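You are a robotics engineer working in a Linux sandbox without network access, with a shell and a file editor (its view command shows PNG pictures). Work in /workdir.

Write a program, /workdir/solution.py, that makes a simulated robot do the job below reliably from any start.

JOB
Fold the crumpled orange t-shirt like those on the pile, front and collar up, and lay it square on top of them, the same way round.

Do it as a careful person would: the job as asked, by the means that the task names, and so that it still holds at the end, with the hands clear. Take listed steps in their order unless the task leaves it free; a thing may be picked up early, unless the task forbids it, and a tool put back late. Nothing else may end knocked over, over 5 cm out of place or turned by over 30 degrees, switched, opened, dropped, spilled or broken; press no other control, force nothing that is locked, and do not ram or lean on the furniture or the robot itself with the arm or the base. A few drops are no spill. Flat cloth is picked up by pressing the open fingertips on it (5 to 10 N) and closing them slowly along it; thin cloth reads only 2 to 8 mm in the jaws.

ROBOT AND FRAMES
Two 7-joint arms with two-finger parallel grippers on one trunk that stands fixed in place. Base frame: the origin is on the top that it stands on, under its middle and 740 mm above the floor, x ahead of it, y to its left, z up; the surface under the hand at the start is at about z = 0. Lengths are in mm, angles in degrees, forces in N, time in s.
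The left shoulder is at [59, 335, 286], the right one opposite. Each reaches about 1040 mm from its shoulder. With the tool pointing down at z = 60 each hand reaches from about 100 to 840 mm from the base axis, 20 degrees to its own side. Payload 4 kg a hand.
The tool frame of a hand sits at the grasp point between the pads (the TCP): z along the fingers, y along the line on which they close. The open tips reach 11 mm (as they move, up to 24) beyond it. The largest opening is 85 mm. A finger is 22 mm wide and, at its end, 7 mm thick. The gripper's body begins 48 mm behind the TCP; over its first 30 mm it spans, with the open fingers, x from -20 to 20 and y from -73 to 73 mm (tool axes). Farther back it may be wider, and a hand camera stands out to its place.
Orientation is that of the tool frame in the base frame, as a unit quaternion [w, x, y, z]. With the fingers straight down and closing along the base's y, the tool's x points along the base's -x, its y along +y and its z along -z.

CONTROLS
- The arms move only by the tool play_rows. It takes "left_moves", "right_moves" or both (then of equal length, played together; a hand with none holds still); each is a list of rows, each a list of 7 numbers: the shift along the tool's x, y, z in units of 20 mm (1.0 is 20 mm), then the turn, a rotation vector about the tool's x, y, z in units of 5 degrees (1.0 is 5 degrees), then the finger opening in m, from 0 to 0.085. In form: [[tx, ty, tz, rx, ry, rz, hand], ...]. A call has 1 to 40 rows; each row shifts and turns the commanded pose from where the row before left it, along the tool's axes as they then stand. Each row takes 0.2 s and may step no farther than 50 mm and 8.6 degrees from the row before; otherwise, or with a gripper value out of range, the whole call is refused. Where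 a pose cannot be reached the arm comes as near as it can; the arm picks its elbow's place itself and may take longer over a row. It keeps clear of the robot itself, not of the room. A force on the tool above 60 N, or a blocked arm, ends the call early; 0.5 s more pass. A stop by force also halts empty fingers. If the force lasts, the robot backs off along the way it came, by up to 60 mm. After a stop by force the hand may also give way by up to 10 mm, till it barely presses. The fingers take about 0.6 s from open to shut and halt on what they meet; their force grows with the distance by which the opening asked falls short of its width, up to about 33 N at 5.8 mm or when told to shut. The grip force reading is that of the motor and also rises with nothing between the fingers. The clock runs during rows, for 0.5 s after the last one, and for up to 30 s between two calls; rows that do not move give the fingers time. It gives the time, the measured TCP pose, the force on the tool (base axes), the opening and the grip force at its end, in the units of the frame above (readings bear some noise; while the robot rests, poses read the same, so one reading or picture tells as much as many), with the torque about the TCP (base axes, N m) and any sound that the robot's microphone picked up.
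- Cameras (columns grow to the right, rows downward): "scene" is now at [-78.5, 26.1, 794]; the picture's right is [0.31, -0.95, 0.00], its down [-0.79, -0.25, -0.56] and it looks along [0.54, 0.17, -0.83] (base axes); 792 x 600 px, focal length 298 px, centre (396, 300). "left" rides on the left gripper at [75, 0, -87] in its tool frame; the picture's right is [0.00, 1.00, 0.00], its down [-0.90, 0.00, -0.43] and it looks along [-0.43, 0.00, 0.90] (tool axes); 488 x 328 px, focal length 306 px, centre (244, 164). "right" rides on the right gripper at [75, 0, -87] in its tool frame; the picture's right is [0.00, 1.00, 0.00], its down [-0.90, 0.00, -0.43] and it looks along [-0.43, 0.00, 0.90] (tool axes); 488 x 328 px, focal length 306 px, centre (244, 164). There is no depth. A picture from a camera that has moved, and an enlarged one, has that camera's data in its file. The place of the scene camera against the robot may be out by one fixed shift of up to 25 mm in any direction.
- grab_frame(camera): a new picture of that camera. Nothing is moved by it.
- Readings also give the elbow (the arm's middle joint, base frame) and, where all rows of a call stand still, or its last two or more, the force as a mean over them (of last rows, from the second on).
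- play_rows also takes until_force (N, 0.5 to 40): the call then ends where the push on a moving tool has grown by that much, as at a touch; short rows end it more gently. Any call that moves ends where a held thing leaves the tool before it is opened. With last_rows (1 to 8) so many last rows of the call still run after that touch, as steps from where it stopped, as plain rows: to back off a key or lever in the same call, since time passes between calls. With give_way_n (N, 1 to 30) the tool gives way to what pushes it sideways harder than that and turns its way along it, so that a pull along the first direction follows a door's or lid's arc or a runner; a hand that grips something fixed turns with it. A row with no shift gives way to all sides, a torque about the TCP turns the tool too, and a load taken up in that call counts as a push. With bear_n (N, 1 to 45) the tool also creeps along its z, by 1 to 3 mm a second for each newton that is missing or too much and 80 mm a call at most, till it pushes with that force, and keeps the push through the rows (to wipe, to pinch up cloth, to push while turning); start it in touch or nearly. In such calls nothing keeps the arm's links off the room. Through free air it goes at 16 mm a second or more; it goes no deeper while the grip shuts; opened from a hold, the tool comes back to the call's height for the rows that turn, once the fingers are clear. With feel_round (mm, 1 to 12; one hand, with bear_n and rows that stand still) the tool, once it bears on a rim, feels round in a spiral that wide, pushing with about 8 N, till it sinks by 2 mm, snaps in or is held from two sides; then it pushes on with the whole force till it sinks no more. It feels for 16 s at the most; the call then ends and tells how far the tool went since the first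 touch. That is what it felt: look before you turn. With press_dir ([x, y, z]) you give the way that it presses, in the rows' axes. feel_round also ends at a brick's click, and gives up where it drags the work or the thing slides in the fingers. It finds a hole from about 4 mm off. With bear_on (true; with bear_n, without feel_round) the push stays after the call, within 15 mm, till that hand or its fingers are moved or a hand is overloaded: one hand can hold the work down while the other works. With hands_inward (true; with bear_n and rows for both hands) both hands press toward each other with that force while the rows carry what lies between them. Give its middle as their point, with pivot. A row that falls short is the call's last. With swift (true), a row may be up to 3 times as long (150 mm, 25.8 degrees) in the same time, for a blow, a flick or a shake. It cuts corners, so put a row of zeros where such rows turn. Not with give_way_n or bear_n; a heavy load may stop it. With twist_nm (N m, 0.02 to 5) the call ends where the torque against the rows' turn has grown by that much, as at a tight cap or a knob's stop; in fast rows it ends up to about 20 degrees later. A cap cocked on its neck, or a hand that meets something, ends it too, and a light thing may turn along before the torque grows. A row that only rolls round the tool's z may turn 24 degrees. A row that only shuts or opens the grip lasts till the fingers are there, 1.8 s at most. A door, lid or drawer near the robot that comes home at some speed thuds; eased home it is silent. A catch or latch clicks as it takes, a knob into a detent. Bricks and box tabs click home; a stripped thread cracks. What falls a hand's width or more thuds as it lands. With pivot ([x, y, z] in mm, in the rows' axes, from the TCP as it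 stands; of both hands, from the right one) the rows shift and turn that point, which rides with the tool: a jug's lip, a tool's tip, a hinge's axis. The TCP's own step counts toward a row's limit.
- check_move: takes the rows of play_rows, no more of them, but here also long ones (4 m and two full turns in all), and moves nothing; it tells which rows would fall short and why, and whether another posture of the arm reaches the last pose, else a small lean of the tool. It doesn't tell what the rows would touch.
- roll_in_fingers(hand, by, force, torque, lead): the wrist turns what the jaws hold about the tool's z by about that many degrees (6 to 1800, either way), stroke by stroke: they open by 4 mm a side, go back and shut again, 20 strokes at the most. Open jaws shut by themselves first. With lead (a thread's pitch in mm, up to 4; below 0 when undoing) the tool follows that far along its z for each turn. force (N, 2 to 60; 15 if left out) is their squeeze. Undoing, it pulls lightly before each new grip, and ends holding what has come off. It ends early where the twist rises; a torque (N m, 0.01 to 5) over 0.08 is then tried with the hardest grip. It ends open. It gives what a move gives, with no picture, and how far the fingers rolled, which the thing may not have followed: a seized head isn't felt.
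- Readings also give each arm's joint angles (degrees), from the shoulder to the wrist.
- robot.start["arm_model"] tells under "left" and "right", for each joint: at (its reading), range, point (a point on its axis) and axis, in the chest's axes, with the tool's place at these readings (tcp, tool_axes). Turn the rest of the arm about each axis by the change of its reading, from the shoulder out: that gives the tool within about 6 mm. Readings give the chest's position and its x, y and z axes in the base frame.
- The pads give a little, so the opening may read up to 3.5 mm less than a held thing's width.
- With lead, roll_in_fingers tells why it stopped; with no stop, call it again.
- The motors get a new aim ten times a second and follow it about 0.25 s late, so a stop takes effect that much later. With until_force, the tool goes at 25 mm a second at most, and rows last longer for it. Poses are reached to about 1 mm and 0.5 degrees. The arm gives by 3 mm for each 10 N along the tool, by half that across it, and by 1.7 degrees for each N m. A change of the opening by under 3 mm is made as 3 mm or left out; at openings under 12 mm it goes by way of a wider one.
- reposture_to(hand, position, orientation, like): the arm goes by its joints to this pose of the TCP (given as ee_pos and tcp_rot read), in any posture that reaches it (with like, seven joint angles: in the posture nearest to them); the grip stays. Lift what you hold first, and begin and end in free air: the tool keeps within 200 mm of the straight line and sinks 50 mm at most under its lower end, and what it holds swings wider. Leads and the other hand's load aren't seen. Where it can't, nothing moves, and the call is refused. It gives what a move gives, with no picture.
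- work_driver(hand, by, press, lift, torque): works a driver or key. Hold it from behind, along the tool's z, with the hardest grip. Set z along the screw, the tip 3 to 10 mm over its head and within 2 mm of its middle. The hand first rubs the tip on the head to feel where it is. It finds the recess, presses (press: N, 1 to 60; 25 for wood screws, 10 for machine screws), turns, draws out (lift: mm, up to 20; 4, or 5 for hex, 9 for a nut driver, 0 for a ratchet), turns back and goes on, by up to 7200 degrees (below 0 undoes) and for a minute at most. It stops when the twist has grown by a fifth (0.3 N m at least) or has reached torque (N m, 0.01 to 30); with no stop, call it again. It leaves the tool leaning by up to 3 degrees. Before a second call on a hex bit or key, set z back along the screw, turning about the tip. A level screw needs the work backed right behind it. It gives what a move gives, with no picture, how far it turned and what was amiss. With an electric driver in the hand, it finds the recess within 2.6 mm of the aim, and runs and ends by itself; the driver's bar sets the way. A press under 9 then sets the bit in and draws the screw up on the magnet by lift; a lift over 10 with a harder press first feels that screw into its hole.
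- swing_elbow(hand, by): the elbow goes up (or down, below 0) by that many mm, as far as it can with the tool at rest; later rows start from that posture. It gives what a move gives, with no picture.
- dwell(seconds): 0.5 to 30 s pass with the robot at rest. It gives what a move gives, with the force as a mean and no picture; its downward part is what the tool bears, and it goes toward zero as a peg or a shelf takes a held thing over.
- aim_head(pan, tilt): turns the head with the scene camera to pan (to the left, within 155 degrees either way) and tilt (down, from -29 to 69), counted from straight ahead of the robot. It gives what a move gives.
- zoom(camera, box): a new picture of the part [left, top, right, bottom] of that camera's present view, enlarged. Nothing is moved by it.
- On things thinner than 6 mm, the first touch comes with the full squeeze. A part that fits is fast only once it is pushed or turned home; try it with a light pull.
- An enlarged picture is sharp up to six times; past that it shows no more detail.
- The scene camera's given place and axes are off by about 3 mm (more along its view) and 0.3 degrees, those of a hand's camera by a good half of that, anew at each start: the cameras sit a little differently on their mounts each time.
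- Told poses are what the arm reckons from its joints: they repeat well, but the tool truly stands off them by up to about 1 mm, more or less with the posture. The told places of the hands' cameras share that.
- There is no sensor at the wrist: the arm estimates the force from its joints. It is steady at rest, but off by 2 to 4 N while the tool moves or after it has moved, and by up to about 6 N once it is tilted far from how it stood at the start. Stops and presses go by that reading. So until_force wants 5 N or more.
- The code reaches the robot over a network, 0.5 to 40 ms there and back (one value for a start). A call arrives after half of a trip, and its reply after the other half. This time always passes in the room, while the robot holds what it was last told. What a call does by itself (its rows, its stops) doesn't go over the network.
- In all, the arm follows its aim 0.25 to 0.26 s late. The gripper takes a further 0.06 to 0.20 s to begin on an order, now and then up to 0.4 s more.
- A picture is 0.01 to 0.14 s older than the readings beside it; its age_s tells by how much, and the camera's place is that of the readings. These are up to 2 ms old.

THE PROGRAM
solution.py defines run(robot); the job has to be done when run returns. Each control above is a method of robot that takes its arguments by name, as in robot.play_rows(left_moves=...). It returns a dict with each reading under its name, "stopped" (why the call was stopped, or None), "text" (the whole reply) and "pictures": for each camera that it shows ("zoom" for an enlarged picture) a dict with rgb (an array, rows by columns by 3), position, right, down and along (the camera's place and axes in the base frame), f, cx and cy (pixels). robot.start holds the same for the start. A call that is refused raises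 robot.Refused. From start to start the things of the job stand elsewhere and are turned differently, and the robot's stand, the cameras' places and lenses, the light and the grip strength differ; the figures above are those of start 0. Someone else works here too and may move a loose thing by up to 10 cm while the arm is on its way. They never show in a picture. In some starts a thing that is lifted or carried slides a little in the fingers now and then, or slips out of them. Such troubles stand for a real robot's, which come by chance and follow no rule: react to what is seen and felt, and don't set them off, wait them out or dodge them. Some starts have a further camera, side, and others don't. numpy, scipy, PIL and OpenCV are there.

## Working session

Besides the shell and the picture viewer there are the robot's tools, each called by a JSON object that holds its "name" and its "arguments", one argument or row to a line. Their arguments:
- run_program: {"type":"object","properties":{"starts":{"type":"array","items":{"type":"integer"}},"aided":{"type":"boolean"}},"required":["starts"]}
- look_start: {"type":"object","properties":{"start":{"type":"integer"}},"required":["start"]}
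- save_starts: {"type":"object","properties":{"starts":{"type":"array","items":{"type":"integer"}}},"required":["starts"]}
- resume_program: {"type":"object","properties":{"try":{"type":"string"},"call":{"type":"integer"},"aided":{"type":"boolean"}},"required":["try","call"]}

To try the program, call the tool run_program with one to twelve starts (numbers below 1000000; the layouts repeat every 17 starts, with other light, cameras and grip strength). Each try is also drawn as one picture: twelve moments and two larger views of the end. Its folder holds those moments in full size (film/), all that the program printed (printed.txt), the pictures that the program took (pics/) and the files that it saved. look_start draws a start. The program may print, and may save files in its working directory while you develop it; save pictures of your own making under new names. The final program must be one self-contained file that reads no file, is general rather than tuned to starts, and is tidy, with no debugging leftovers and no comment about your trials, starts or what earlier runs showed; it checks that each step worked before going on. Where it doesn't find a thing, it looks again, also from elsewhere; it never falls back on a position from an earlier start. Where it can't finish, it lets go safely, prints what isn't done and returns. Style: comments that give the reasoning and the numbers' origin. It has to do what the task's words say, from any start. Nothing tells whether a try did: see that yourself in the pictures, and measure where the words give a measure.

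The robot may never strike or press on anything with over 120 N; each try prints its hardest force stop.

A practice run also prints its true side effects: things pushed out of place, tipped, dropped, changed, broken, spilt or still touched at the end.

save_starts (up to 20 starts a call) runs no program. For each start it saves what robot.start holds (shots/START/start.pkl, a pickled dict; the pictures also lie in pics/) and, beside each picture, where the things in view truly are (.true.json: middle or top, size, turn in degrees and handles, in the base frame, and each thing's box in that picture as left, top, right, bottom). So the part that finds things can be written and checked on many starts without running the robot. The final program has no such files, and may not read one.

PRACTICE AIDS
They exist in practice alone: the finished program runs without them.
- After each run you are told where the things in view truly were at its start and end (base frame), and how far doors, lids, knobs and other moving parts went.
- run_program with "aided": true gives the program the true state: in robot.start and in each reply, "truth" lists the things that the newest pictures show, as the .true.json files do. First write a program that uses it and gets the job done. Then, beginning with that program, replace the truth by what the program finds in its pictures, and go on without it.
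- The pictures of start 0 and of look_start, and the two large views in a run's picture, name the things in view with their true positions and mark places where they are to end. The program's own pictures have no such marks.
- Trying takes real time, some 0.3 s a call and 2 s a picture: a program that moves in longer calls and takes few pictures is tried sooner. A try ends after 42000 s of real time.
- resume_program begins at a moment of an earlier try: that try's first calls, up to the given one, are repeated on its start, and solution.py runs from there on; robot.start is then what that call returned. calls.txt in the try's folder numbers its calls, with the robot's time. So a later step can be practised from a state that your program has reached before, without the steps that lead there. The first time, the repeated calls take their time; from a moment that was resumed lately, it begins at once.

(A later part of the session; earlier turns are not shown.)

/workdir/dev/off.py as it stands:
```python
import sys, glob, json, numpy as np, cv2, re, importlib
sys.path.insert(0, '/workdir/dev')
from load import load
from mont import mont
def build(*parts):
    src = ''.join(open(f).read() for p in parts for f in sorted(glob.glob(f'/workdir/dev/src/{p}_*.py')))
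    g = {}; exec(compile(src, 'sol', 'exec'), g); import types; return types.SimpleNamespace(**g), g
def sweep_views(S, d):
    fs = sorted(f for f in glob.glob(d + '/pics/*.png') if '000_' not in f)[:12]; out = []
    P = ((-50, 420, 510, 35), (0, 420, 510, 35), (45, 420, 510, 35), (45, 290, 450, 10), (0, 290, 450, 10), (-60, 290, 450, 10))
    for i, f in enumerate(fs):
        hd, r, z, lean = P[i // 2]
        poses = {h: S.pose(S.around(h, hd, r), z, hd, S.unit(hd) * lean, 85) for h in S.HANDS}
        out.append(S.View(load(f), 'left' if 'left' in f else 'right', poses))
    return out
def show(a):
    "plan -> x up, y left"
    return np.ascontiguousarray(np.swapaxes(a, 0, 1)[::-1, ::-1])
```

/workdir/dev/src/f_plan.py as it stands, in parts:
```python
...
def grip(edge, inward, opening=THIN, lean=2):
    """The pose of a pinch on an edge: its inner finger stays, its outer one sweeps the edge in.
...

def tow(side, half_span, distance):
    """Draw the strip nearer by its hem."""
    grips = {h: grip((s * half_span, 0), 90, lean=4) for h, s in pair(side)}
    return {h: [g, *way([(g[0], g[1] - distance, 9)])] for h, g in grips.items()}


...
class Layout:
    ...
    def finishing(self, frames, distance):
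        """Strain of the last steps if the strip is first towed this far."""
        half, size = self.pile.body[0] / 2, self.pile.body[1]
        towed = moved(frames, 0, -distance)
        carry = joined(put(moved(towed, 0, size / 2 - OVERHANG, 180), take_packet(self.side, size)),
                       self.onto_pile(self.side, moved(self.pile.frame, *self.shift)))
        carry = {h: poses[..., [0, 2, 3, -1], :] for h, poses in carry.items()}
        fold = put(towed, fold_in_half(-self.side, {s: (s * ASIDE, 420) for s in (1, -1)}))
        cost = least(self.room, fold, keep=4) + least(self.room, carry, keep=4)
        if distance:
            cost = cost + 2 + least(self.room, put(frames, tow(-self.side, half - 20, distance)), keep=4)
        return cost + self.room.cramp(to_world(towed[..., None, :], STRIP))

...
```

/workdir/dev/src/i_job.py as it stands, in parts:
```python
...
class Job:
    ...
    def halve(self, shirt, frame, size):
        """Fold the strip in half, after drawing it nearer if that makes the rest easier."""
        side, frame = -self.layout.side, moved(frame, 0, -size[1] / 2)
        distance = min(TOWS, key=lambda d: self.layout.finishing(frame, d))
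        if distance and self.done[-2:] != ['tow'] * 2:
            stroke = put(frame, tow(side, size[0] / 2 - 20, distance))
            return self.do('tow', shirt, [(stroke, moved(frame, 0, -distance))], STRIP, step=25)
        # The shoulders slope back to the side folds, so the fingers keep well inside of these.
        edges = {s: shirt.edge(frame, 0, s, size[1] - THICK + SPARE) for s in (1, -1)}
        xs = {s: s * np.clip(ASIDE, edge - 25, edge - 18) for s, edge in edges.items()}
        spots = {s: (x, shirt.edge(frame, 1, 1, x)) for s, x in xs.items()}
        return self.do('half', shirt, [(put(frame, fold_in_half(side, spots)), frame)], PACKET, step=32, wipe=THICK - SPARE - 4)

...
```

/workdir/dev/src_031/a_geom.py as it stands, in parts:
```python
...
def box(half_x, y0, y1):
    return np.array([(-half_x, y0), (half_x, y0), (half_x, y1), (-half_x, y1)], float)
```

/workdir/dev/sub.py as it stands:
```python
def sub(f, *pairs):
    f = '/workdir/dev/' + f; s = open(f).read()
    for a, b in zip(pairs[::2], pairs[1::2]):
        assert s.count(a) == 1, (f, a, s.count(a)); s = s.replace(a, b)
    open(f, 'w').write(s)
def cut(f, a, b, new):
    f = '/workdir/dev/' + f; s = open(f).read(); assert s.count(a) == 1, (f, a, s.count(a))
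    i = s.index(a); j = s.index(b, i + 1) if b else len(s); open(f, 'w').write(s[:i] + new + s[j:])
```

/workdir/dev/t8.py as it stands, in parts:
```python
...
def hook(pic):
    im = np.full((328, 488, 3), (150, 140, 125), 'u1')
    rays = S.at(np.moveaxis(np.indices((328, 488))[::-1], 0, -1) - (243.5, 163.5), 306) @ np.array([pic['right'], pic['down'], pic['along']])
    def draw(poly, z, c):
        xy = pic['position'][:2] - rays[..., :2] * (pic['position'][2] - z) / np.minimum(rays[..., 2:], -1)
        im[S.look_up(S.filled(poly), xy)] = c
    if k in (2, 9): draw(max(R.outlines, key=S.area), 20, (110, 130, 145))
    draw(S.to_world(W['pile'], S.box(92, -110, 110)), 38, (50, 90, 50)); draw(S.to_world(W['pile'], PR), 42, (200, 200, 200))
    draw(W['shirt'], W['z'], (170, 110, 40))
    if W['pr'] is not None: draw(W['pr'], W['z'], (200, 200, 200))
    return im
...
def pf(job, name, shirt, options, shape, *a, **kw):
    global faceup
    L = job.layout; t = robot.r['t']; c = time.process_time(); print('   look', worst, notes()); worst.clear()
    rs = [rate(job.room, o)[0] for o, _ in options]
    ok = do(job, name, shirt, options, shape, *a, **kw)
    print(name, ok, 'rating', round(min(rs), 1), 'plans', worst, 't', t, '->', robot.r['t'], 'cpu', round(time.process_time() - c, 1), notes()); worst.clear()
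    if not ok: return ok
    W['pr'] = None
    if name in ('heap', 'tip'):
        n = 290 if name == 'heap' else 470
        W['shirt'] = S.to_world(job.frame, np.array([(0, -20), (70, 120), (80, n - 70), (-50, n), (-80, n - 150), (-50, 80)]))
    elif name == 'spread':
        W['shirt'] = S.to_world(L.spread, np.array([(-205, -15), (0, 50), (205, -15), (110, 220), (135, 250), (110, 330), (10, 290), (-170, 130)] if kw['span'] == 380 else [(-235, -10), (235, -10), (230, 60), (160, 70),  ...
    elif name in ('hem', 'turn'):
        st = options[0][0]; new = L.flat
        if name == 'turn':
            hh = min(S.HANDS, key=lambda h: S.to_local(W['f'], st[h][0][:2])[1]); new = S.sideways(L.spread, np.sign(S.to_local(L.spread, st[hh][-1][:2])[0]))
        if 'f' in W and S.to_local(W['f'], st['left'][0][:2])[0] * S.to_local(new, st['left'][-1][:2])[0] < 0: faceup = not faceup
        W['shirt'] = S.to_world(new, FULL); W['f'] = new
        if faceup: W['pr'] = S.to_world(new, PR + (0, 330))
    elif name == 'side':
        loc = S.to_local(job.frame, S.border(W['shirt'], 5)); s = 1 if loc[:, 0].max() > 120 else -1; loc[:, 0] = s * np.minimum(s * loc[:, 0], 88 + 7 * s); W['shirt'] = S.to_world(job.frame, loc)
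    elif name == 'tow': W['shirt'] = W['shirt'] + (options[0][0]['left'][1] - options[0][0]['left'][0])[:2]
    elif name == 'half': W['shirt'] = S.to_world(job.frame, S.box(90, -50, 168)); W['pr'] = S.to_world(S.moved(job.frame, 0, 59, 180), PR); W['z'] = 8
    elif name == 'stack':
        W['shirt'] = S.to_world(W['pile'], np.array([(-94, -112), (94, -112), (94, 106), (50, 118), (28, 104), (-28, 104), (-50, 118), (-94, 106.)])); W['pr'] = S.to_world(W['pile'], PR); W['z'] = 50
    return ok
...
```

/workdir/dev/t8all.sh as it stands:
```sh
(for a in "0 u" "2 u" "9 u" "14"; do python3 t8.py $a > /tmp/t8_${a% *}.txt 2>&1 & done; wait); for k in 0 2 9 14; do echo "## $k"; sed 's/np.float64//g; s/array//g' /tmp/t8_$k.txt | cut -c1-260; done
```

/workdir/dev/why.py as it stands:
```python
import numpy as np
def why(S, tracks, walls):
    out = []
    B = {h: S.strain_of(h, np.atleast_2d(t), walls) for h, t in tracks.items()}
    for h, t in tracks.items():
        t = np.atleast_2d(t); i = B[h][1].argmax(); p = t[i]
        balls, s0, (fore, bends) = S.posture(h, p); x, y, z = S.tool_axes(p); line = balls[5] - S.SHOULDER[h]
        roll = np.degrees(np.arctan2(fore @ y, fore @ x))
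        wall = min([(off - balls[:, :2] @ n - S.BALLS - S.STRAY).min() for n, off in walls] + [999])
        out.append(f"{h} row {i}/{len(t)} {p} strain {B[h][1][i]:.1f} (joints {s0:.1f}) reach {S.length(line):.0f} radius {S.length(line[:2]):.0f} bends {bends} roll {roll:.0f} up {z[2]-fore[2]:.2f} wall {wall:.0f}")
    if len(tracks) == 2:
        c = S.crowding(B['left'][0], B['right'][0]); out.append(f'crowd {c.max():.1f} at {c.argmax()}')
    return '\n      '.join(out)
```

```bash
cd /workdir/dev; python3 - <<'E'
from sub import *
sub('t8.py', "S.box(92, -110, 110)", "S.box(88, -107, 107)", "88 + 7 * s", "86 + 7 * s")
E
timeout 560 ./t8all.sh | grep -E "##|frame|side|tow|half|stack|end|push|Trying" | cut -c1-200; tail -n 3 /tmp/t8_*.txt | cut -c1-200; rm -rf src_033; cp -r src src_033
```

```text
## 0
{'frame': ([656., 484.,  46.]), 'size': ([192., 231.]), 'top': (35.0), 'body': ([178., 219.])} {'shift': ([0., 0.]), 'side': 1, 'flat': ([259.,  19., 326.]), 'drags': {'left': ([336., 565., 194.]), 'r
side True rating 0.0 plans [0.0, 0.0] t 212.0 -> 231.5 cpu 0.5  wall 190(approach) arm 130(approach) lim 23(approachl6) err 0 repost 2
side True rating 0.9 plans [0.0, 0.2] t 233.8 -> 249.9 cpu 0.5  wall 175(approach) arm 132(approach) lim 12(pinchl4) err 0 repost 1
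tow True rating 2.4 plans [11.4, 0.2, 0.7] t 252.2 -> 273.5 cpu 0.5  wall 189(approach) arm 41(lead) lim 14(pinchl4) err 0 repost 2
half True rating 5.5 plans [4.9, 4.9, 23.6, 4.9, 4.9, 4.9, 4.9, 4.9, 36.0, 2.2] t 277.0 -> 292.8 cpu 0.7  wall 197(lead) arm 61(pinch) lim 8(releaser4) err 0 repost 1
stack True rating 5.6 plans [29.6, 2.3, 0.3, 0.3, 3.0] t 304.2 -> 325.2 cpu 0.8  wall 194(approach) arm 70(pinch) lim 13(pinchl4) err 0 repost 0
end 335.8 41.34693788 [655. 484.  46.]  wall 194(look_at) arm 116(look_at) lim 33(look_atl4) err 0 repost 2
## 2
{'frame': ([ 131., -553.,  -89.]), 'size': ([192., 230.]), 'top': (33.90317590935367), 'body': ([178., 218.])} {'shift': ([  0., 120.]), 'side': -1, 'flat': ([399., 110., 170.]), 'drags': {'left': ([4
side True rating 3.5 plans [0.3, 1.7] t 201.4 -> 212.4 cpu 0.5  wall 90(approach) arm 94(approach) lim 5(pinchr4) err 0 repost 0
side True rating 0.1 plans [0.0, 0.1] t 220.5 -> 238.0 cpu 0.5  wall 56(pinch) arm 208(approach) lim 16(releaser4) err 0 repost 1
half True rating 1.0 plans [1.7, 0.1] t 240.3 -> 255.5 cpu 0.5  wall 93(approach) arm 38(pinch) lim 15(releasel4) err 0 repost 1
push [  0. 160.] [2.9, 0.2, 0.1] 277.8  wall 47(look_at) arm 56(look_at) lim 12(pushr4) err 0 repost 2
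stack True rating 1.4 plans [0.9, 0.3, 0.0, 0.8] t 279.7 -> 304.0 cpu 0.9  wall 77(lead) arm 45(release) lim 17(releaser4) err 0 repost 1
push [  -0. -151.] [0.0, 0.0] 319.0  wall 121(approach) arm 70(look_at) lim 18(pushr4) err 0 repost 1
end 321.1 46.3601699 [ 138. -555.  -89.]  wall 258(look_at) arm 156(look_at) lim 18(look_atr6) err 0 repost 0
## 9
{'frame': ([  80., -502.,  -89.]), 'size': ([194., 232.]), 'top': (31.62854065925677), 'body': ([180., 220.])} {'shift': ([  0., 200.]), 'side': -1, 'flat': ([329., 145., 176.]), 'drags': {'left': ([4
side True rating 4.9 plans [0.4, 2.6] t 234.0 -> 251.8 cpu 0.6  wall 95(approach) arm 55(approach) lim 5(pinchr4) err 0 repost 2
side True rating 0.2 plans [0.0, 0.1] t 254.3 -> 272.0 cpu 0.6  wall 51(pinch) arm 182(approach) lim 13(releaser4) err 0 repost 1
half True rating 1.3 plans [7.1, 7.1, 7.1, 7.1, 7.1, 12.6, 7.1, 7.1, 7.1, 0.3] t 274.5 -> 291.4 cpu 1.0  wall 129(release) arm 18(approach) lim 4(releasel4) err 0 repost 1
push [  0. 200.] [0.0, 0.0, 0.1] 313.4  wall 86(look_at) arm 49(look_at) lim 9(pushr4) err 0 repost 1
stack True rating 2.2 plans [0.9, 0.2, 0.1, 1.6] t 318.5 -> 341.3 cpu 0.8  wall 46(lead) arm 26(release) lim 13(leadl4) err 0 repost 1
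push [   0. -184.] [-2.4, 0.0] 359.9  wall 81(approach) arm 78(look_at) lim 12(pushr4) err 0 repost 2
end 366.6 48.486700025 [  95. -505.  -89.]  wall 144(look_at) arm 101(look_at) lim 11(look_atr6) err 0 repost 0
## 14
{'frame': ([619., 448.,  46.]), 'size': ([191., 230.]), 'top': (35.0), 'body': ([177., 218.])} {'shift': ([0., 0.]), 'side': 1, 'flat': ([245.,  19., 326.]), 'drags': {'left': ([266., 530., 204.]), 'r
side True rating 0.0 plans [0.0, 0.0] t 157.4 -> 170.9 cpu 0.6  wall 206(approach) arm 184(approach) lim 20(approachl6) err 0 repost 0
side True rating 0.9 plans [0.0, 0.3] t 173.2 -> 186.5 cpu 0.6  wall 169(approach) arm 138(approach) lim 9(pinchl4) err 0 repost 0
tow True rating 2.6 plans [33.3, 0.2, 1.1] t 191.8 -> 213.1 cpu 0.6  wall 183(approach) arm 7(release) lim 13(pinchl4) err 0 repost 2
half True rating 5.7 plans [2.8, 1.4] t 227.1 -> 249.4 cpu 0.5  wall 193(approach) arm 69(pinch) lim 7(releaser4) err 0 repost 2
stack True rating 5.5 plans [39.2, 2.3, 0.4, 0.3, 0.3] t 257.6 -> 281.4 cpu 0.7  wall 194(lead) arm 70(pinch) lim 11(pinchl4) err 0 repost 1
end 287.3 35.944051847 [619. 448.  46.]  wall 219(look_at) arm 111(look_at) lim 10(look_atl6) err 0 repost 1
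==> /tmp/t8_0.txt <==
   look [3.1, 0.0]  wall 201(look_at) arm 78(look_at) lim 9(look_atr4) err 0 repost 2
stack True rating 5.6 plans [29.6, 2.3, 0.3, 0.3, 3.0] t 304.2 -> 325.2 cpu 0.8  wall 194(approach) arm 70(pinch) lim 13(pinchl4) err 0 repost 0
end 335.8 41.34693788 [655. 484.  46.]  wall 194(look_at) arm 116(look_at) lim 33(look_atl4) err 0 repost 2

==> /tmp/t8_14.txt <==
   look [0.3, 21.8, 0.2]  wall 195(look_at) arm 51(look_at) lim 16(look_atl6) err 0 repost 1
stack True rating 5.5 plans [39.2, 2.3, 0.4, 0.3, 0.3] t 257.6 -> 281.4 cpu 0.7  wall 194(lead) arm 70(pinch) lim 11(pinchl4) err 0 repost 1
end 287.3 35.944051847 [619. 448.  46.]  wall 219(look_at) arm 111(look_at) lim 10(look_atl6) err 0 repost 1

==> /tmp/t8_2.txt <==
stack True rating 1.4 plans [0.9, 0.3, 0.0, 0.8] t 279.7 -> 304.0 cpu 0.9  wall 77(lead) arm 45(release) lim 17(releaser4) err 0 repost 1
push [  -0. -151.] [0.0, 0.0] 319.0  wall 121(approach) arm 70(look_at) lim 18(pushr4) err 0 repost 1
end 321.1 46.3601699 [ 138. -555.  -89.]  wall 258(look_at) arm 156(look_at) lim 18(look_atr6) err 0 repost 0

==> /tmp/t8_9.txt <==
stack True rating 2.2 plans [0.9, 0.2, 0.1, 1.6] t 318.5 -> 341.3 cpu 0.8  wall 46(lead) arm 26(release) lim 13(leadl4) err 0 repost 1
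push [   0. -184.] [-2.4, 0.0] 359.9  wall 81(approach) arm 78(look_at) lim 12(pushr4) err 0 repost 2
end 366.6 48.486700025 [  95. -505.  -89.]  wall 144(look_at) arm 101(look_at) lim 11(look_atr6) err 0 repost 0
```

```bash
cd /workdir/dev; python3 - <<'E'
from sub import *
sub('src/i_job.py', "tow(side, size[0] / 2 - 20, distance)", "tow(side, size[0], distance)")
sub('src/f_plan.py', "def tow(side, half_span, distance):", "def tow(side, width, distance):", "grip((s * half_span, 0), 90, lean=4)", "grip((s * (width / 2 - 15), 0), 90, lean=4)",
    "half, size = self.pile.body[0] / 2, self.pile.body[1]", "width, size = self.pile.body", "tow(-self.side, half - 20, distance)", "tow(-self.side, width, distance)")
E
python3 t8.py 14 | grep -E "tow|half|stack|end" | cut -c1-200; rm -rf src_033; cp -r src src_033; ./build.sh
```

```text
tow True rating 2.7 plans [19.6, 0.2, 0.9] t 191.8 -> 212.9 cpu 0.6  wall 185(approach) arm 34(release) lim 15(approachl6) err 0 repost 2
half True rating 5.7 plans [2.8, 1.4] t 232.7 -> 252.0 cpu 0.5  wall 187(approach) arm 69(pinch) lim 7(releaser4) err 0 repost 1
stack True rating 5.5 plans [39.2, 2.3, 0.4, 0.3, 0.3] t 260.2 -> 284.0 cpu 0.6  wall 194(lead) arm 70(pinch) lim 11(pinchl4) err 0 repost 1
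end 289.9 27.957122293 [619. 448.  46.]  wall 219(look_at) arm 111(look_at) lim 10(look_atl6) err 0 repost 1
1856 solution.py
```

{"name": "run_program", "arguments": {
  "starts": [159,160,161,163,165,170,171,184,186,172,179,181],
  "aided": true
}}

```text
start 159: the program ran to its end; ended at 625 s after 294 calls; force stops 0; side effects: none; picture: runs/033_start159/film.png
truly, at the start (base frame, mm): small t-shirt middle [343.0, 235.0, 24.0], its own corners (two of the hem, then the upper outer ends) [[301.0, 184.0, 1.0], [410.0, 194.0, 1.0], [322.0, 297.0, 1.0], [381.0, 196.0, 11.0]], the middle of its top edge [305.0, 251.0, 2.0], 22% lying open; folded small t-shirt middle [655.0, 484.0, 31.0], turned 46.0 degrees; folded small t-shirt middle [661.0, 489.0, 10.0], turned 44.0 degrees
truly, at the end (base frame, mm): small t-shirt middle [676.0, 473.0, 55.0], its own corners (two of the hem, then the upper outer ends) [[565.0, 493.0, 50.0], [653.0, 556.0, 59.0], [682.0, 514.0, 50.0], [625.0, 478.0, 47.0]], the middle of its top edge [598.0, 545.0, 43.0], 27% lying open

start 160: the program ran to its end; ended at 406 s after 184 calls; force stops 0; side effects: none; picture: runs/033_start160/film.png
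truly, at the start (base frame, mm): small t-shirt middle [413.0, 222.0, 24.0], its own corners (two of the hem, then the upper outer ends) [[355.0, 191.0, 1.0], [460.0, 159.0, 1.0], [417.0, 287.0, 1.0], [433.0, 172.0, 11.0]], the middle of its top edge [383.0, 251.0, 2.0], 22% lying open; folded small t-shirt middle [655.0, 484.0, 31.0], turned 46.0 degrees; folded small t-shirt middle [661.0, 489.0, 10.0], turned 44.0 degrees
truly, at the end (base frame, mm): small t-shirt middle [666.0, 475.0, 57.0], its own corners (two of the hem, then the upper outer ends) [[594.0, 507.0, 49.0], [636.0, 548.0, 46.0], [685.0, 524.0, 51.0], [604.0, 468.0, 59.0]], the middle of its top edge [575.0, 554.0, 43.0], 28% lying open

start 161: the program ran to its end; ended at 654 s after 303 calls; force stops 0; side effects: none; picture: runs/033_start161/film.png
truly, at the start (base frame, mm): small t-shirt middle [330.0, 263.0, 24.0], its own corners (two of the hem, then the upper outer ends) [[298.0, 205.0, 1.0], [404.0, 235.0, 1.0], [298.0, 320.0, 1.0], [374.0, 231.0, 11.0]], the middle of its top edge [290.0, 271.0, 2.0], 22% lying open; folded small t-shirt middle [655.0, 484.0, 31.0], turned 46.0 degrees; folded small t-shirt middle [661.0, 489.0, 10.0], turned 44.0 degrees
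truly, at the end (base frame, mm): small t-shirt middle [664.0, 469.0, 56.0], its own corners (two of the hem, then the upper outer ends) [[568.0, 502.0, 52.0], [622.0, 568.0, 50.0], [607.0, 498.0, 63.0], [612.0, 464.0, 58.0]], the middle of its top edge [573.0, 533.0, 43.0], 28% lying open; folded small t-shirt middle [655.0, 484.0, 31.0], turned 46.0 degrees; folded small t-shirt middle [661.0, 489.0, 10.0], turned 44.0 degrees

start 163: the program ran to its end; ended at 409 s after 194 calls; force stops 0; side effects: none; picture: runs/033_start163/film.png
truly, at the start (base frame, mm): small t-shirt middle [422.0, 281.0, 24.0], its own corners (two of the hem, then the upper outer ends) [[386.0, 225.0, 1.0], [493.0, 249.0, 1.0], [393.0, 340.0, 1.0], [464.0, 247.0, 11.0]], the middle of its top edge [382.0, 292.0, 2.0], 22% lying open; folded small t-shirt middle [655.0, 484.0, 31.0], turned 46.0 degrees; folded small t-shirt middle [661.0, 489.0, 10.0], turned 44.0 degrees
truly, at the end (base frame, mm): small t-shirt middle [671.0, 478.0, 56.0], its own corners (two of the hem, then the upper outer ends) [[587.0, 519.0, 62.0], [637.0, 546.0, 64.0], [631.0, 541.0, 64.0], [637.0, 452.0, 54.0]], the middle of its top edge [577.0, 545.0, 44.0], 27% lying open

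start 165: the program ran to its end; ended at 657 s after 302 calls; force stops 0; side effects: none; picture: runs/033_start165/film.png
truly, at the start (base frame, mm): small t-shirt middle [377.0, 169.0, 24.0], its own corners (two of the hem, then the upper outer ends) [[329.0, 124.0, 1.0], [438.0, 119.0, 1.0], [365.0, 233.0, 1.0], [409.0, 125.0, 11.0]], the middle of its top edge [342.0, 189.0, 2.0], 22% lying open; folded small t-shirt middle [655.0, 484.0, 31.0], turned 46.0 degrees; folded small t-shirt middle [661.0, 489.0, 10.0], turned 44.0 degrees
truly, at the end (base frame, mm): small t-shirt middle [224.0, -18.0, 8.0], its own corners (two of the hem, then the upper outer ends) [[154.0, -234.0, 17.0], [104.0, -207.0, 17.0], [228.0, 79.0, 24.0], [236.0, 98.0, 11.0]], the middle of its top edge [309.0, 164.0, 2.0], 51% lying open; shallow wash basket middle [-211.0, 83.0, 28.0], turned 53.0 degrees

start 170: the program ran to its end; ended at 633 s after 288 calls; force stops 0; side effects: none; picture: runs/033_start170/film.png
truly, at the start (base frame, mm): small t-shirt middle [428.0, 216.0, 24.0], its own corners (two of the hem, then the upper outer ends) [[401.0, 156.0, 1.0], [504.0, 195.0, 1.0], [391.0, 270.0, 1.0], [475.0, 189.0, 11.0]], the middle of its top edge [387.0, 221.0, 2.0], 22% lying open; folded small t-shirt middle [655.0, 484.0, 31.0], turned 46.0 degrees; folded small t-shirt middle [661.0, 489.0, 10.0], turned 44.0 degrees
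truly, at the end (base frame, mm): small t-shirt middle [673.0, 476.0, 58.0], its own corners (two of the hem, then the upper outer ends) [[591.0, 508.0, 65.0], [632.0, 562.0, 43.0], [659.0, 498.0, 46.0], [628.0, 461.0, 64.0]], the middle of its top edge [585.0, 542.0, 43.0], 27% lying open

start 171: the program ran to its end; ended at 457 s after 215 calls; force stops 0; side effects: none; picture: runs/033_start171/film.png
truly, at the start (base frame, mm): small t-shirt middle [384.0, 225.0, 24.0], its own corners (two of the hem, then the upper outer ends) [[365.0, 161.0, 1.0], [462.0, 212.0, 1.0], [341.0, 274.0, 1.0], [434.0, 203.0, 11.0]], the middle of its top edge [343.0, 224.0, 2.0], 22% lying open; folded small t-shirt middle [655.0, 484.0, 31.0], turned 46.0 degrees; folded small t-shirt middle [661.0, 489.0, 10.0], turned 44.0 degrees
truly, at the end (base frame, mm): small t-shirt middle [666.0, 481.0, 55.0], its own corners (two of the hem, then the upper outer ends) [[582.0, 533.0, 50.0], [626.0, 560.0, 49.0], [677.0, 520.0, 50.0], [599.0, 479.0, 51.0]], the middle of its top edge [585.0, 562.0, 43.0], 27% lying open

start 184: the program ran to its end; ended at 357 s after 171 calls; force stops 0; side effects: none; picture: runs/033_start184/film.png
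truly, at the start (base frame, mm): small t-shirt middle [336.0, 188.0, 24.0], its own corners (two of the hem, then the upper outer ends) [[310.0, 127.0, 1.0], [412.0, 168.0, 1.0], [298.0, 241.0, 1.0], [383.0, 161.0, 11.0]], the middle of its top edge [295.0, 192.0, 2.0], 22% lying open; folded small t-shirt middle [619.0, 448.0, 31.0], turned 46.0 degrees
truly, at the end (base frame, mm): small t-shirt middle [635.0, 438.0, 56.0], its own corners (two of the hem, then the upper outer ends) [[547.0, 482.0, 58.0], [597.0, 516.0, 51.0], [619.0, 490.0, 56.0], [584.0, 422.0, 61.0]], the middle of its top edge [550.0, 504.0, 44.0], 28% lying open

start 186: the program ran to its end; ended at 661 s after 296 calls; force stops 0; side effects: none; picture: runs/033_start186/film.png
truly, at the start (base frame, mm): small t-shirt middle [378.0, 270.0, 24.0], its own corners (two of the hem, then the upper outer ends) [[327.0, 227.0, 1.0], [436.0, 217.0, 1.0], [368.0, 334.0, 1.0], [407.0, 224.0, 11.0]], the middle of its top edge [343.0, 292.0, 2.0], 22% lying open; folded small t-shirt middle [655.0, 484.0, 31.0], turned 46.0 degrees; folded small t-shirt middle [661.0, 489.0, 10.0], turned 44.0 degrees
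truly, at the end (base frame, mm): small t-shirt middle [386.0, 198.0, 9.0], its own corners (two of the hem, then the upper outer ends) [[287.0, 2.0, 7.0], [241.0, 27.0, 10.0], [461.0, 259.0, 19.0], [418.0, 306.0, 34.0]], the middle of its top edge [493.0, 369.0, 2.0], 52% lying open; folded small t-shirt middle [655.0, 484.0, 31.0], turned 46.0 degrees; folded small t-shirt middle [661.0, 489.0, 10.0], turned 44.0 degrees

start 172: the program ran to its end; ended at 393 s after 185 calls; force stops 0; side effects: fd pile was pushed out of place; picture: runs/033_start172/film.png
truly, at the start (base frame, mm): 
truly, at the end (base frame, mm): small t-shirt middle [277.0, -532.0, 54.0], its own corners (two of the hem, then the upper outer ends) [[354.0, -490.0, 45.0], [380.0, -571.0, 52.0], [369.0, -540.0, 51.0], [295.0, -465.0, 50.0]], the middle of its top edge [381.0, -509.0, 44.0], 30% lying open

start 179: the program ran to its end; ended at 657 s after 279 calls; force stops 0; side effects: fd tee is still touched; picture: runs/033_start179/film.png
truly, at the start (base frame, mm): 
truly, at the end (base frame, mm): small t-shirt middle [312.0, -2.0, 11.0], its own corners (two of the hem, then the upper outer ends) [[61.0, -62.0, 2.0], [296.0, -228.0, 12.0], [568.0, -71.0, 18.0], [193.0, 208.0, 77.0]], the middle of its top edge [321.0, -1.0, 6.0], 72% lying open; shallow wash basket middle [408.0, 390.0, 28.0], turned -82.0 degrees

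start 181: the program ran to its end; ended at 597 s after 253 calls; force stops 0; side effects: fd pile was pushed out of place; picture: runs/033_start181/film.png
truly, at the start (base frame, mm): 
truly, at the end (base frame, mm): small t-shirt middle [232.0, -541.0, 55.0], its own corners (two of the hem, then the upper outer ends) [[315.0, -513.0, 59.0], [336.0, -575.0, 45.0], [259.0, -606.0, 52.0], [273.0, -529.0, 52.0]], the middle of its top edge [342.0, -505.0, 50.0], 28% lying open; folded small t-shirt middle [249.0, -534.0, 31.0], turned -79.0 degrees; folded small t-shirt middle [251.0, -536.0, 10.0], turned -82.0 degrees
```

```bash
cd /workdir/dev; ls; ls ../runs | tail -30; grep FIRST ../runs/033_*/log.txt; cat sum2.sh
```

```text
aims.py
bbox.py
build.sh
corn.py
dbg.py
drift.py
e1.py
e10.py
e11.py
e12.py
e13.py
e2.py
e3.py
e4.py
e5.py
e6.py
e7.py
e8.py
e9.py
fake.py
feet.py
folds.py
gaps.py
k1.py
k2.py
k3.py
keep
kin.py
last.sh
lays.py
lib0.py
lib1.py
lib2.py
load.py
log.txt
m.png
m0.png
m1.png
m2.png
masks.py
meas.py
mont.py
neck.py
o.png
o0.txt
o2.txt
off.py
ortho.py
pick.py
pinches.py
s1.py
shear.py
show.sh
sil.py
slant.py
src
src_019
src_021
src_022
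src_023
src_024
src_025
src_026
src_027
src_028
src_031
src_033
steps.py
stereo.py
strips.py
sub.py
sum.sh
sum2.sh
t1.py
t10.py
t11.py
t12.py
t13.py
t14.py
t15.py
t16.py
t17.py
t18.py
t19.py
t2.py
t20.py
t21.py
t22.py
t3.py
t4.py
t5.py
t6.py
t7.py
t8.py
t8all.sh
t9.py
top.py
why.py
z2.py
zooms.py
028_start65
028_start94
028_start96
029_start104
030_start104
031_start153
031_start154
031_start155
031_start156
031_start157
031_start158
031_start162
031_start164
031_start166
031_start167
031_start168
031_start169
032_start153
033_start159
033_start160
033_start161
033_start163
033_start165
033_start170
033_start171
033_start172
033_start179
033_start181
033_start184
033_start186
../runs/033_start159/log.txt:FIRST 1
../runs/033_start160/log.txt:FIRST -1
../runs/033_start161/log.txt:FIRST -1
../runs/033_start163/log.txt:FIRST -1
../runs/033_start165/log.txt:FIRST 1
../runs/033_start170/log.txt:FIRST 1
../runs/033_start171/log.txt:FIRST 1
../runs/033_start172/log.txt:FIRST 1
../runs/033_start179/log.txt:FIRST 1
../runs/033_start181/log.txt:FIRST 1
../runs/033_start184/log.txt:FIRST 1
../runs/033_start186/log.txt:FIRST -1
#!/bin/bash
# one line per try: the steps done
for d in /workdir/runs/$1_start*; do echo -n "${d##*/}: "; grep -E "^-- do|too hard|Trying|Not done|capped|neat|Traceback|While|while" $d/log.txt | sed -E "s/^-- do \['([a-z]*)'\] t=([0-9]*).* rating ([0-9.]*)/\1(\3)/; s/ *\(too hard\)/X/; s/Trying again: (.{0,40}).*/[\1]/; s/^ *//" | tr '\n' ' '; echo; done
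```

```bash
cd /workdir/dev; cat src/i_job.py
```

```text
# --------------------------------------------------------------------- job
BULGE = 15         # the folded shirt is widest at this height, half its thickness
FIRST = 1
STEPS = 110        # a shirt takes about ten steps; the rest leaves room to start over several times


class Job:
    """Looks at the shirt, does the step that its state calls for, and looks again."""

    def __init__(self, robot):
        self.hands, self.chance = Hands(robot), np.random.default_rng(0)
        self.room = self.pile = self.layout = None
        self.expected = None            # points that the shirt should now cover
        self.done = ['drop']            # the strokes since it was last a heap
        self.frame = None               # the frame in which the last one ended
        self.misses = 0                 # steps in a row that went wrong
        self.home = None                # the pile's place, if the hands have slid it from there

    def survey(self):
        views = self.hands.sweep()
        self.room = self.hands.room = Room(views)
        self.hands.arms.walls = self.room.walls
        shirt, outline = Shirt(views, self.room, 20), self.room.pile_outline()
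        if not shirt.found or outline is None:
            raise Trouble('the shirt or the pile was not found')
        self.expected = shirt.outline[::20]
        top = self.hands.height_at(rectangle(outline, 0)[0][:2])
        if top < 10:
            raise Trouble('the pile is not where it was seen')
        self.pile = self.find_pile(outline, top)
        self.layout = Layout(self.room, self.pile)

    def find_pile(self, outline, top):
        """Measure the pile near an outline; look wider if it is not all there."""
        for scale in (1.3, 2.2, 3):
            middle = outline.mean(0)
            view = self.hands.view(self.hands.look_at(at(middle + scale * (border(outline, 60) - middle), top))[0])
            pile = self.room.measure_pile(view, outline, top)
            if pile and (not self.pile or abs(pile.size - self.pile.size).max() < 15):
                self.room.note([view])
                return pile
        raise Trouble('the pile was not found')

    def do(self, name, shirt, options, shape, limit=2 * LIMIT, **how):
        """Do the easiest of some strokes, each given with the frame in which it leaves that shape; False if none will do."""
        found = self.hands.easiest([stroke for stroke, _ in options], limit)
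        if not found:
            return False
        stroke, frame = found[1], options[found[0]][1]
        self.expected = shirt.outline[::20]
        self.hands.pinch(shirt, stroke, name == 'heap')
        # Should the cloth slip from here on, it lies anyhow between the two places.
        self.expected = np.r_[self.expected, to_world(frame, shape)]
        self.done = ['drop'] if name == 'heap' else self.done + ['drop']
        self.hands.lead(stroke, **how)
        self.done[-1], self.frame, self.expected = name, frame, to_world(frame, shape)
        return True

    # Unfolding.  Whatever point a shirt hangs from, its lowest point is a sleeve or a hem corner.  Hung from that,
    # the lowest is the one diagonally opposite.  Held by these two, it shows a third; held by two neighbours,
    # it falls open.

    def drag(self, name, shirt, grips):
        options = [(joined({h: [g]}, put(frame, drag(h))), frame) for g in grips for h, frame in self.layout.drags.items()]
        return self.do(name, shirt, options, DRAGGED, step=42, hang=1)

    def drag_heap(self, shirt):
        spots = grid(*[range(-250, 251, 25)] * 2) + shirt.outline.mean(0)
        spots = self.chance.permutation(spots[look_up(shirt.depth, spots) > min(30, shirt.depth.max() / 3)])[:12]
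        heights = 12 + self.pile.top * look_up(filled(self.pile.outline()), spots)
        return self.drag('heap', shirt, [pose(spot, z, a + 90, 2 * unit(a), 60) for spot, z in zip(spots, heights) for a in (0, 90)])

    def drag_tip(self, shirt):
        if self.done[-1] != 'heap':
            return False
        tip = shirt.farthest(self.frame[:2])
        return self.drag('tip', shirt, [grip(tip, shirt.inward(tip) + turn) for turn in (0, -25, 25)])

    def spread(self, shirt):
        if self.done[-1] == 'tip':
            trailing = shirt.farthest(self.frame[:2])
            tips, span = (trailing, shirt.farthest(trailing)), 380      # slack, so that the free tips hang out
        elif self.done[-1] in ('spread', 'hem') and self.done.count('spread') < 6:
            tips, span = shirt.neighbours(self.frame), CUFFS
        elif self.done[-1] == 'askew' and self.done.count('askew') < 3:
            tips, span = [shirt.cuff(self.frame, side) for side in (1, -1)], CUFFS
        else:
            return False
        frame = self.layout.spread
        lay = put(frame, spread(self.layout.spread_side, span))
        options = [(joined({h: [grip(tip, shirt.inward(tip) + turn)] for h, tip, turn in zip(hands, tips, turns)}, lay), frame)
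                   for hands in (HANDS, HANDS[::-1]) for turns in grid(*[(0, -25, 25)] * 2)]
        return self.do('spread', shirt, options, SPREAD, step=32, hang=1, span=span)

    # Laying it flat and face down.  Which face a lay by the hem leaves up depends on which corner the left hand
    # takes.  If the arms would have to cross for that, a second lay turns the shirt over.

    def lay_by_hem(self, shirt, frame, half, side, limit):
        edges = [-shirt.edge(frame, 1, -1, s * (half - 10)) for _, s in pair(side)]
        stroke = joined(put(frame, take_hem(side, half, edges)), put(self.layout.flat, lay_by_hem(-self.layout.side)))
        return self.do('hem', shirt, [(stroke, self.layout.flat)], FLAT, limit, step=30, hang=1, span=2 * HEM - 24)

    def flatten(self, shirt):
        """If the hem lies open, bring the shirt nearer to lying flat and face down; once it does, begin to fold."""
        hem = shirt.hem()
        if self.done[-1] == 'hem':
            # Held by its true corners, the shirt fits its outline to 4 to 14 mm.  At over 60 it was no hem at all.
            frame, misfit = shirt.fit(BODY, self.frame)
            if misfit > 60:
                return False
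            last = self.done[-3:] == ['hem'] * 3
            true = misfit < 17 and not shirt.askew(frame)
            smooth = misfit < 14 if last else misfit < 12 and not shirt.droops(frame)
            if true and smooth and not shirt.shows_print and self.fold_side(shirt, frame, FIRST, self.pile.body[0] / 2 + FIRST * CREEP):
                return True
            if last or not true or not hem:
                self.done[-1], self.frame = 'askew', frame
        if not hem or self.done[-1] in ('askew', 'heap'):
            return False
        corner = self.layout.side if shirt.shows_print else -self.layout.side
        return any(self.lay_by_hem(shirt, *hem, side, limit) for limit in (LIMIT, 2 * LIMIT) for side in (corner, -corner))

    # Folding and stacking.

    def fold_side(self, shirt, frame, side, half_width):
        options = [(put(frame, fold_side(shirt.side_grips(frame, side, h), side, half_width, 8)), frame) for h in HANDS]
        return self.do('side', shirt, options, FLAT, step=25, opening=32, wipe=6)

    def halve(self, shirt, frame, size):
        """Fold the strip in half, after drawing it nearer if that makes the rest easier."""
        side, frame = -self.layout.side, moved(frame, 0, -size[1] / 2)
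        distance = min(TOWS, key=lambda d: self.layout.finishing(frame, d))
        if distance and self.done[-2:] != ['tow'] * 2:
            stroke = put(frame, tow(side, size[0], distance))
            return self.do('tow', shirt, [(stroke, moved(frame, 0, -distance))], STRIP, step=25)
        # The shoulders slope back to the side folds, so the fingers keep well inside of these.
        edges = {s: shirt.edge(frame, 0, s, size[1] - THICK + SPARE) for s in (1, -1)}
        xs = {s: s * np.clip(ASIDE, edge - 25, edge - 18) for s, edge in edges.items()}
        spots = {s: (x, shirt.edge(frame, 1, 1, x)) for s, x in xs.items()}
        return self.do('half', shirt, [(put(frame, fold_in_half(side, spots)), frame)], PACKET, step=32, wipe=THICK - SPARE - 4)

    def slide_pile(self, shift):
        pile = self.pile
        self.home = pile.frame[:2] if self.home is None else self.home
        self.hands.push(pile, shift)
        pile.frame = moved(pile.frame, *shift)
        self.pile = self.find_pile(pile.outline(), pile.top)

    def way_home(self):
        """The slide along one of its axes that takes the pile back to its place; none if it is within 36 mm of that.

        It stops 15 mm short, or the shirt on top might come to rest against what stood close by.
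        """
        back = np.zeros(2) if self.home is None else to_local(self.pile.frame, self.home)
        return (back - 15 * np.sign(back)) * (abs(back) == abs(back).max()) * (length(back) > 36)

    def stack(self, shirt, frame, size):
        side = self.layout.side
        self.pile = self.find_pile(self.pile.outline(), self.pile.top)
        shift = self.layout.pile_place(self.pile, side)[1]
        if shift.any():
            self.slide_pile(shift)
        goal = moved(self.pile.frame, CREEP / 2, 0, -np.degrees(CREEP / size[1]))
        stroke = joined(put(frame, take_packet(side, size[1])), put(goal, lay_packet(side, size[1], self.pile.top)))
        return self.do('stack', shirt, [(stroke, self.pile.frame)], self.pile.local(60), step=22, hang=3, opening=32, wipe=22)

    def fold(self, shirt):
        """Do the next fold if the shirt lies as the last one should have left it."""
        if self.done[-1] not in ('side', 'tow', 'half'):
            return False
        width, long = self.pile.body
        frame, size, stray = shirt.squared(self.frame[2])
        if stray < 20 and abs(size[0] - width) < 20:
            if self.done[-1] == 'half':
                frame = moved(frame, 0, 0, 180)
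                return shirt.faces_up(frame) and abs(size[1] - long) < 18 and self.stack(shirt, frame, size)
            return abs(size[1] - NECK[1]) < 24 and self.halve(shirt, frame, size)
        frame, misfit = shirt.fit(BODY[FIRST * BODY[:, 0] < 60], self.frame)
        off = np.array([shirt.edge(frame, 0, FIRST, y) for y in range(30, 370, 30)]) - width / 2 - FIRST * CREEP
        # The second fold makes up half of the first one's error: both the width and the collar's place count.
        return misfit < 16 and abs(off).max() < 18 and self.fold_side(shirt, frame, -FIRST, width / 2 - FIRST * CREEP - np.median(off) / 2)

    def neat(self, shirt):
        """Whether the shirt lies square on the pile, the right way round, with print and collar in the middle.

        The job allows 25 mm in size and at the edges; 3 of these are kept back for the error of measuring.
        """
        pile = self.pile
        frame, size, stray = shirt.squared(pile.frame[2])
        outline = to_local(pile.frame, shirt.core())
        errors = (*(outline.max(0) - pile.size / 2), *(outline.min(0) + pile.size / 2), shirt.collar(frame),
                  *(rectangle(outline, 0)[1] - pile.size), *(size + (0, POINTS) - pile.size))
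        beside = self.room.foreign(shirt.views[:1], pile.top)[0] & (shirt.depth > -60)
        return (shirt.faces_up(frame) and np.abs(errors).max() < 22 and stray < 15
                and abs(frame[2] - pile.frame[2]) < 7 and not beside.any())

    def step(self):
        """One look and one stroke; tells whether the job is done."""
        if not self.layout:
            self.survey()
        last, pile = self.done[-1], self.pile
        on_pile = last in ('stack', 'slide')
        shirt = self.hands.find_shirt(self.expected, pile.top + BULGE if on_pile else BULGE if last == 'half' else 4)
        if on_pile:
            frame, _, stray = shirt.squared(pile.frame[2])
            if last == 'slide':                    # the shirt hides the pile, but shows how far that went
                pile.frame = pile.frame + frame - self.frame
            self.frame = frame
            if self.neat(shirt) if last == 'stack' else shirt.shows_print and stray < 25:
                back = self.way_home()
                if back.any():
                    self.done[-1], self.expected = 'slide', to_world(moved(pile.frame, *back), pile.local(60))
                    self.hands.push(pile, back)
                return not back.any()
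        if self.layout.outdated():
            with suppress(Trouble):                # the shirt may hide part of it
                self.pile = self.find_pile(pile.outline(), pile.top)
            self.layout = Layout(self.room, self.pile)
        actions = self.fold, self.flatten, self.spread, self.drag_tip, self.drag_heap
        if not any(action(shirt) for action in actions[-1 if self.misses > 2 else 0:]):
            raise Trouble('the shirt lies out of reach')
        return False

    def recover(self):
        """After trouble: a shirt that still hangs from one hand is drawn down onto the table; then all is let go."""
        held = self.hands.held()
        if len(held) == 1 and self.hands.arms.pose[held[0]][2] > CLEAR:
            frame = self.layout.drags[held[0]]
            self.expected = np.r_[self.expected, to_world(frame, DRAGGED)]
            with suppress(Trouble):                # failing that, it is set down where it is
                self.hands.lead_alone(held[0], put(frame, drag(held[0])))
                self.done, self.frame, self.expected = ['heap'], frame, to_world(frame, DRAGGED)
        self.hands.let_go()

    def give_up(self):
        if self.done[-1] != 'slide':
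            print('Not done: the shirt does not lie folded and square on the pile.')
            try:
                if self.way_home().any():
                    self.slide_pile(self.way_home())
            except Trouble as trouble:
                print('While sliding the pile back:', trouble)
                self.hands.let_go()
        if self.way_home().any():
            print('Not done: the pile is not back in its place.')


def run(robot):
    job = Job(robot)
    for _ in range(STEPS):
        try:
            if job.step():
                return
            job.misses = 0
        except Trouble as trouble:
            print('Trying again:', trouble)
            job.misses += 1
            job.recover()
        if job.misses > 8:
            break
    job.give_up()
```

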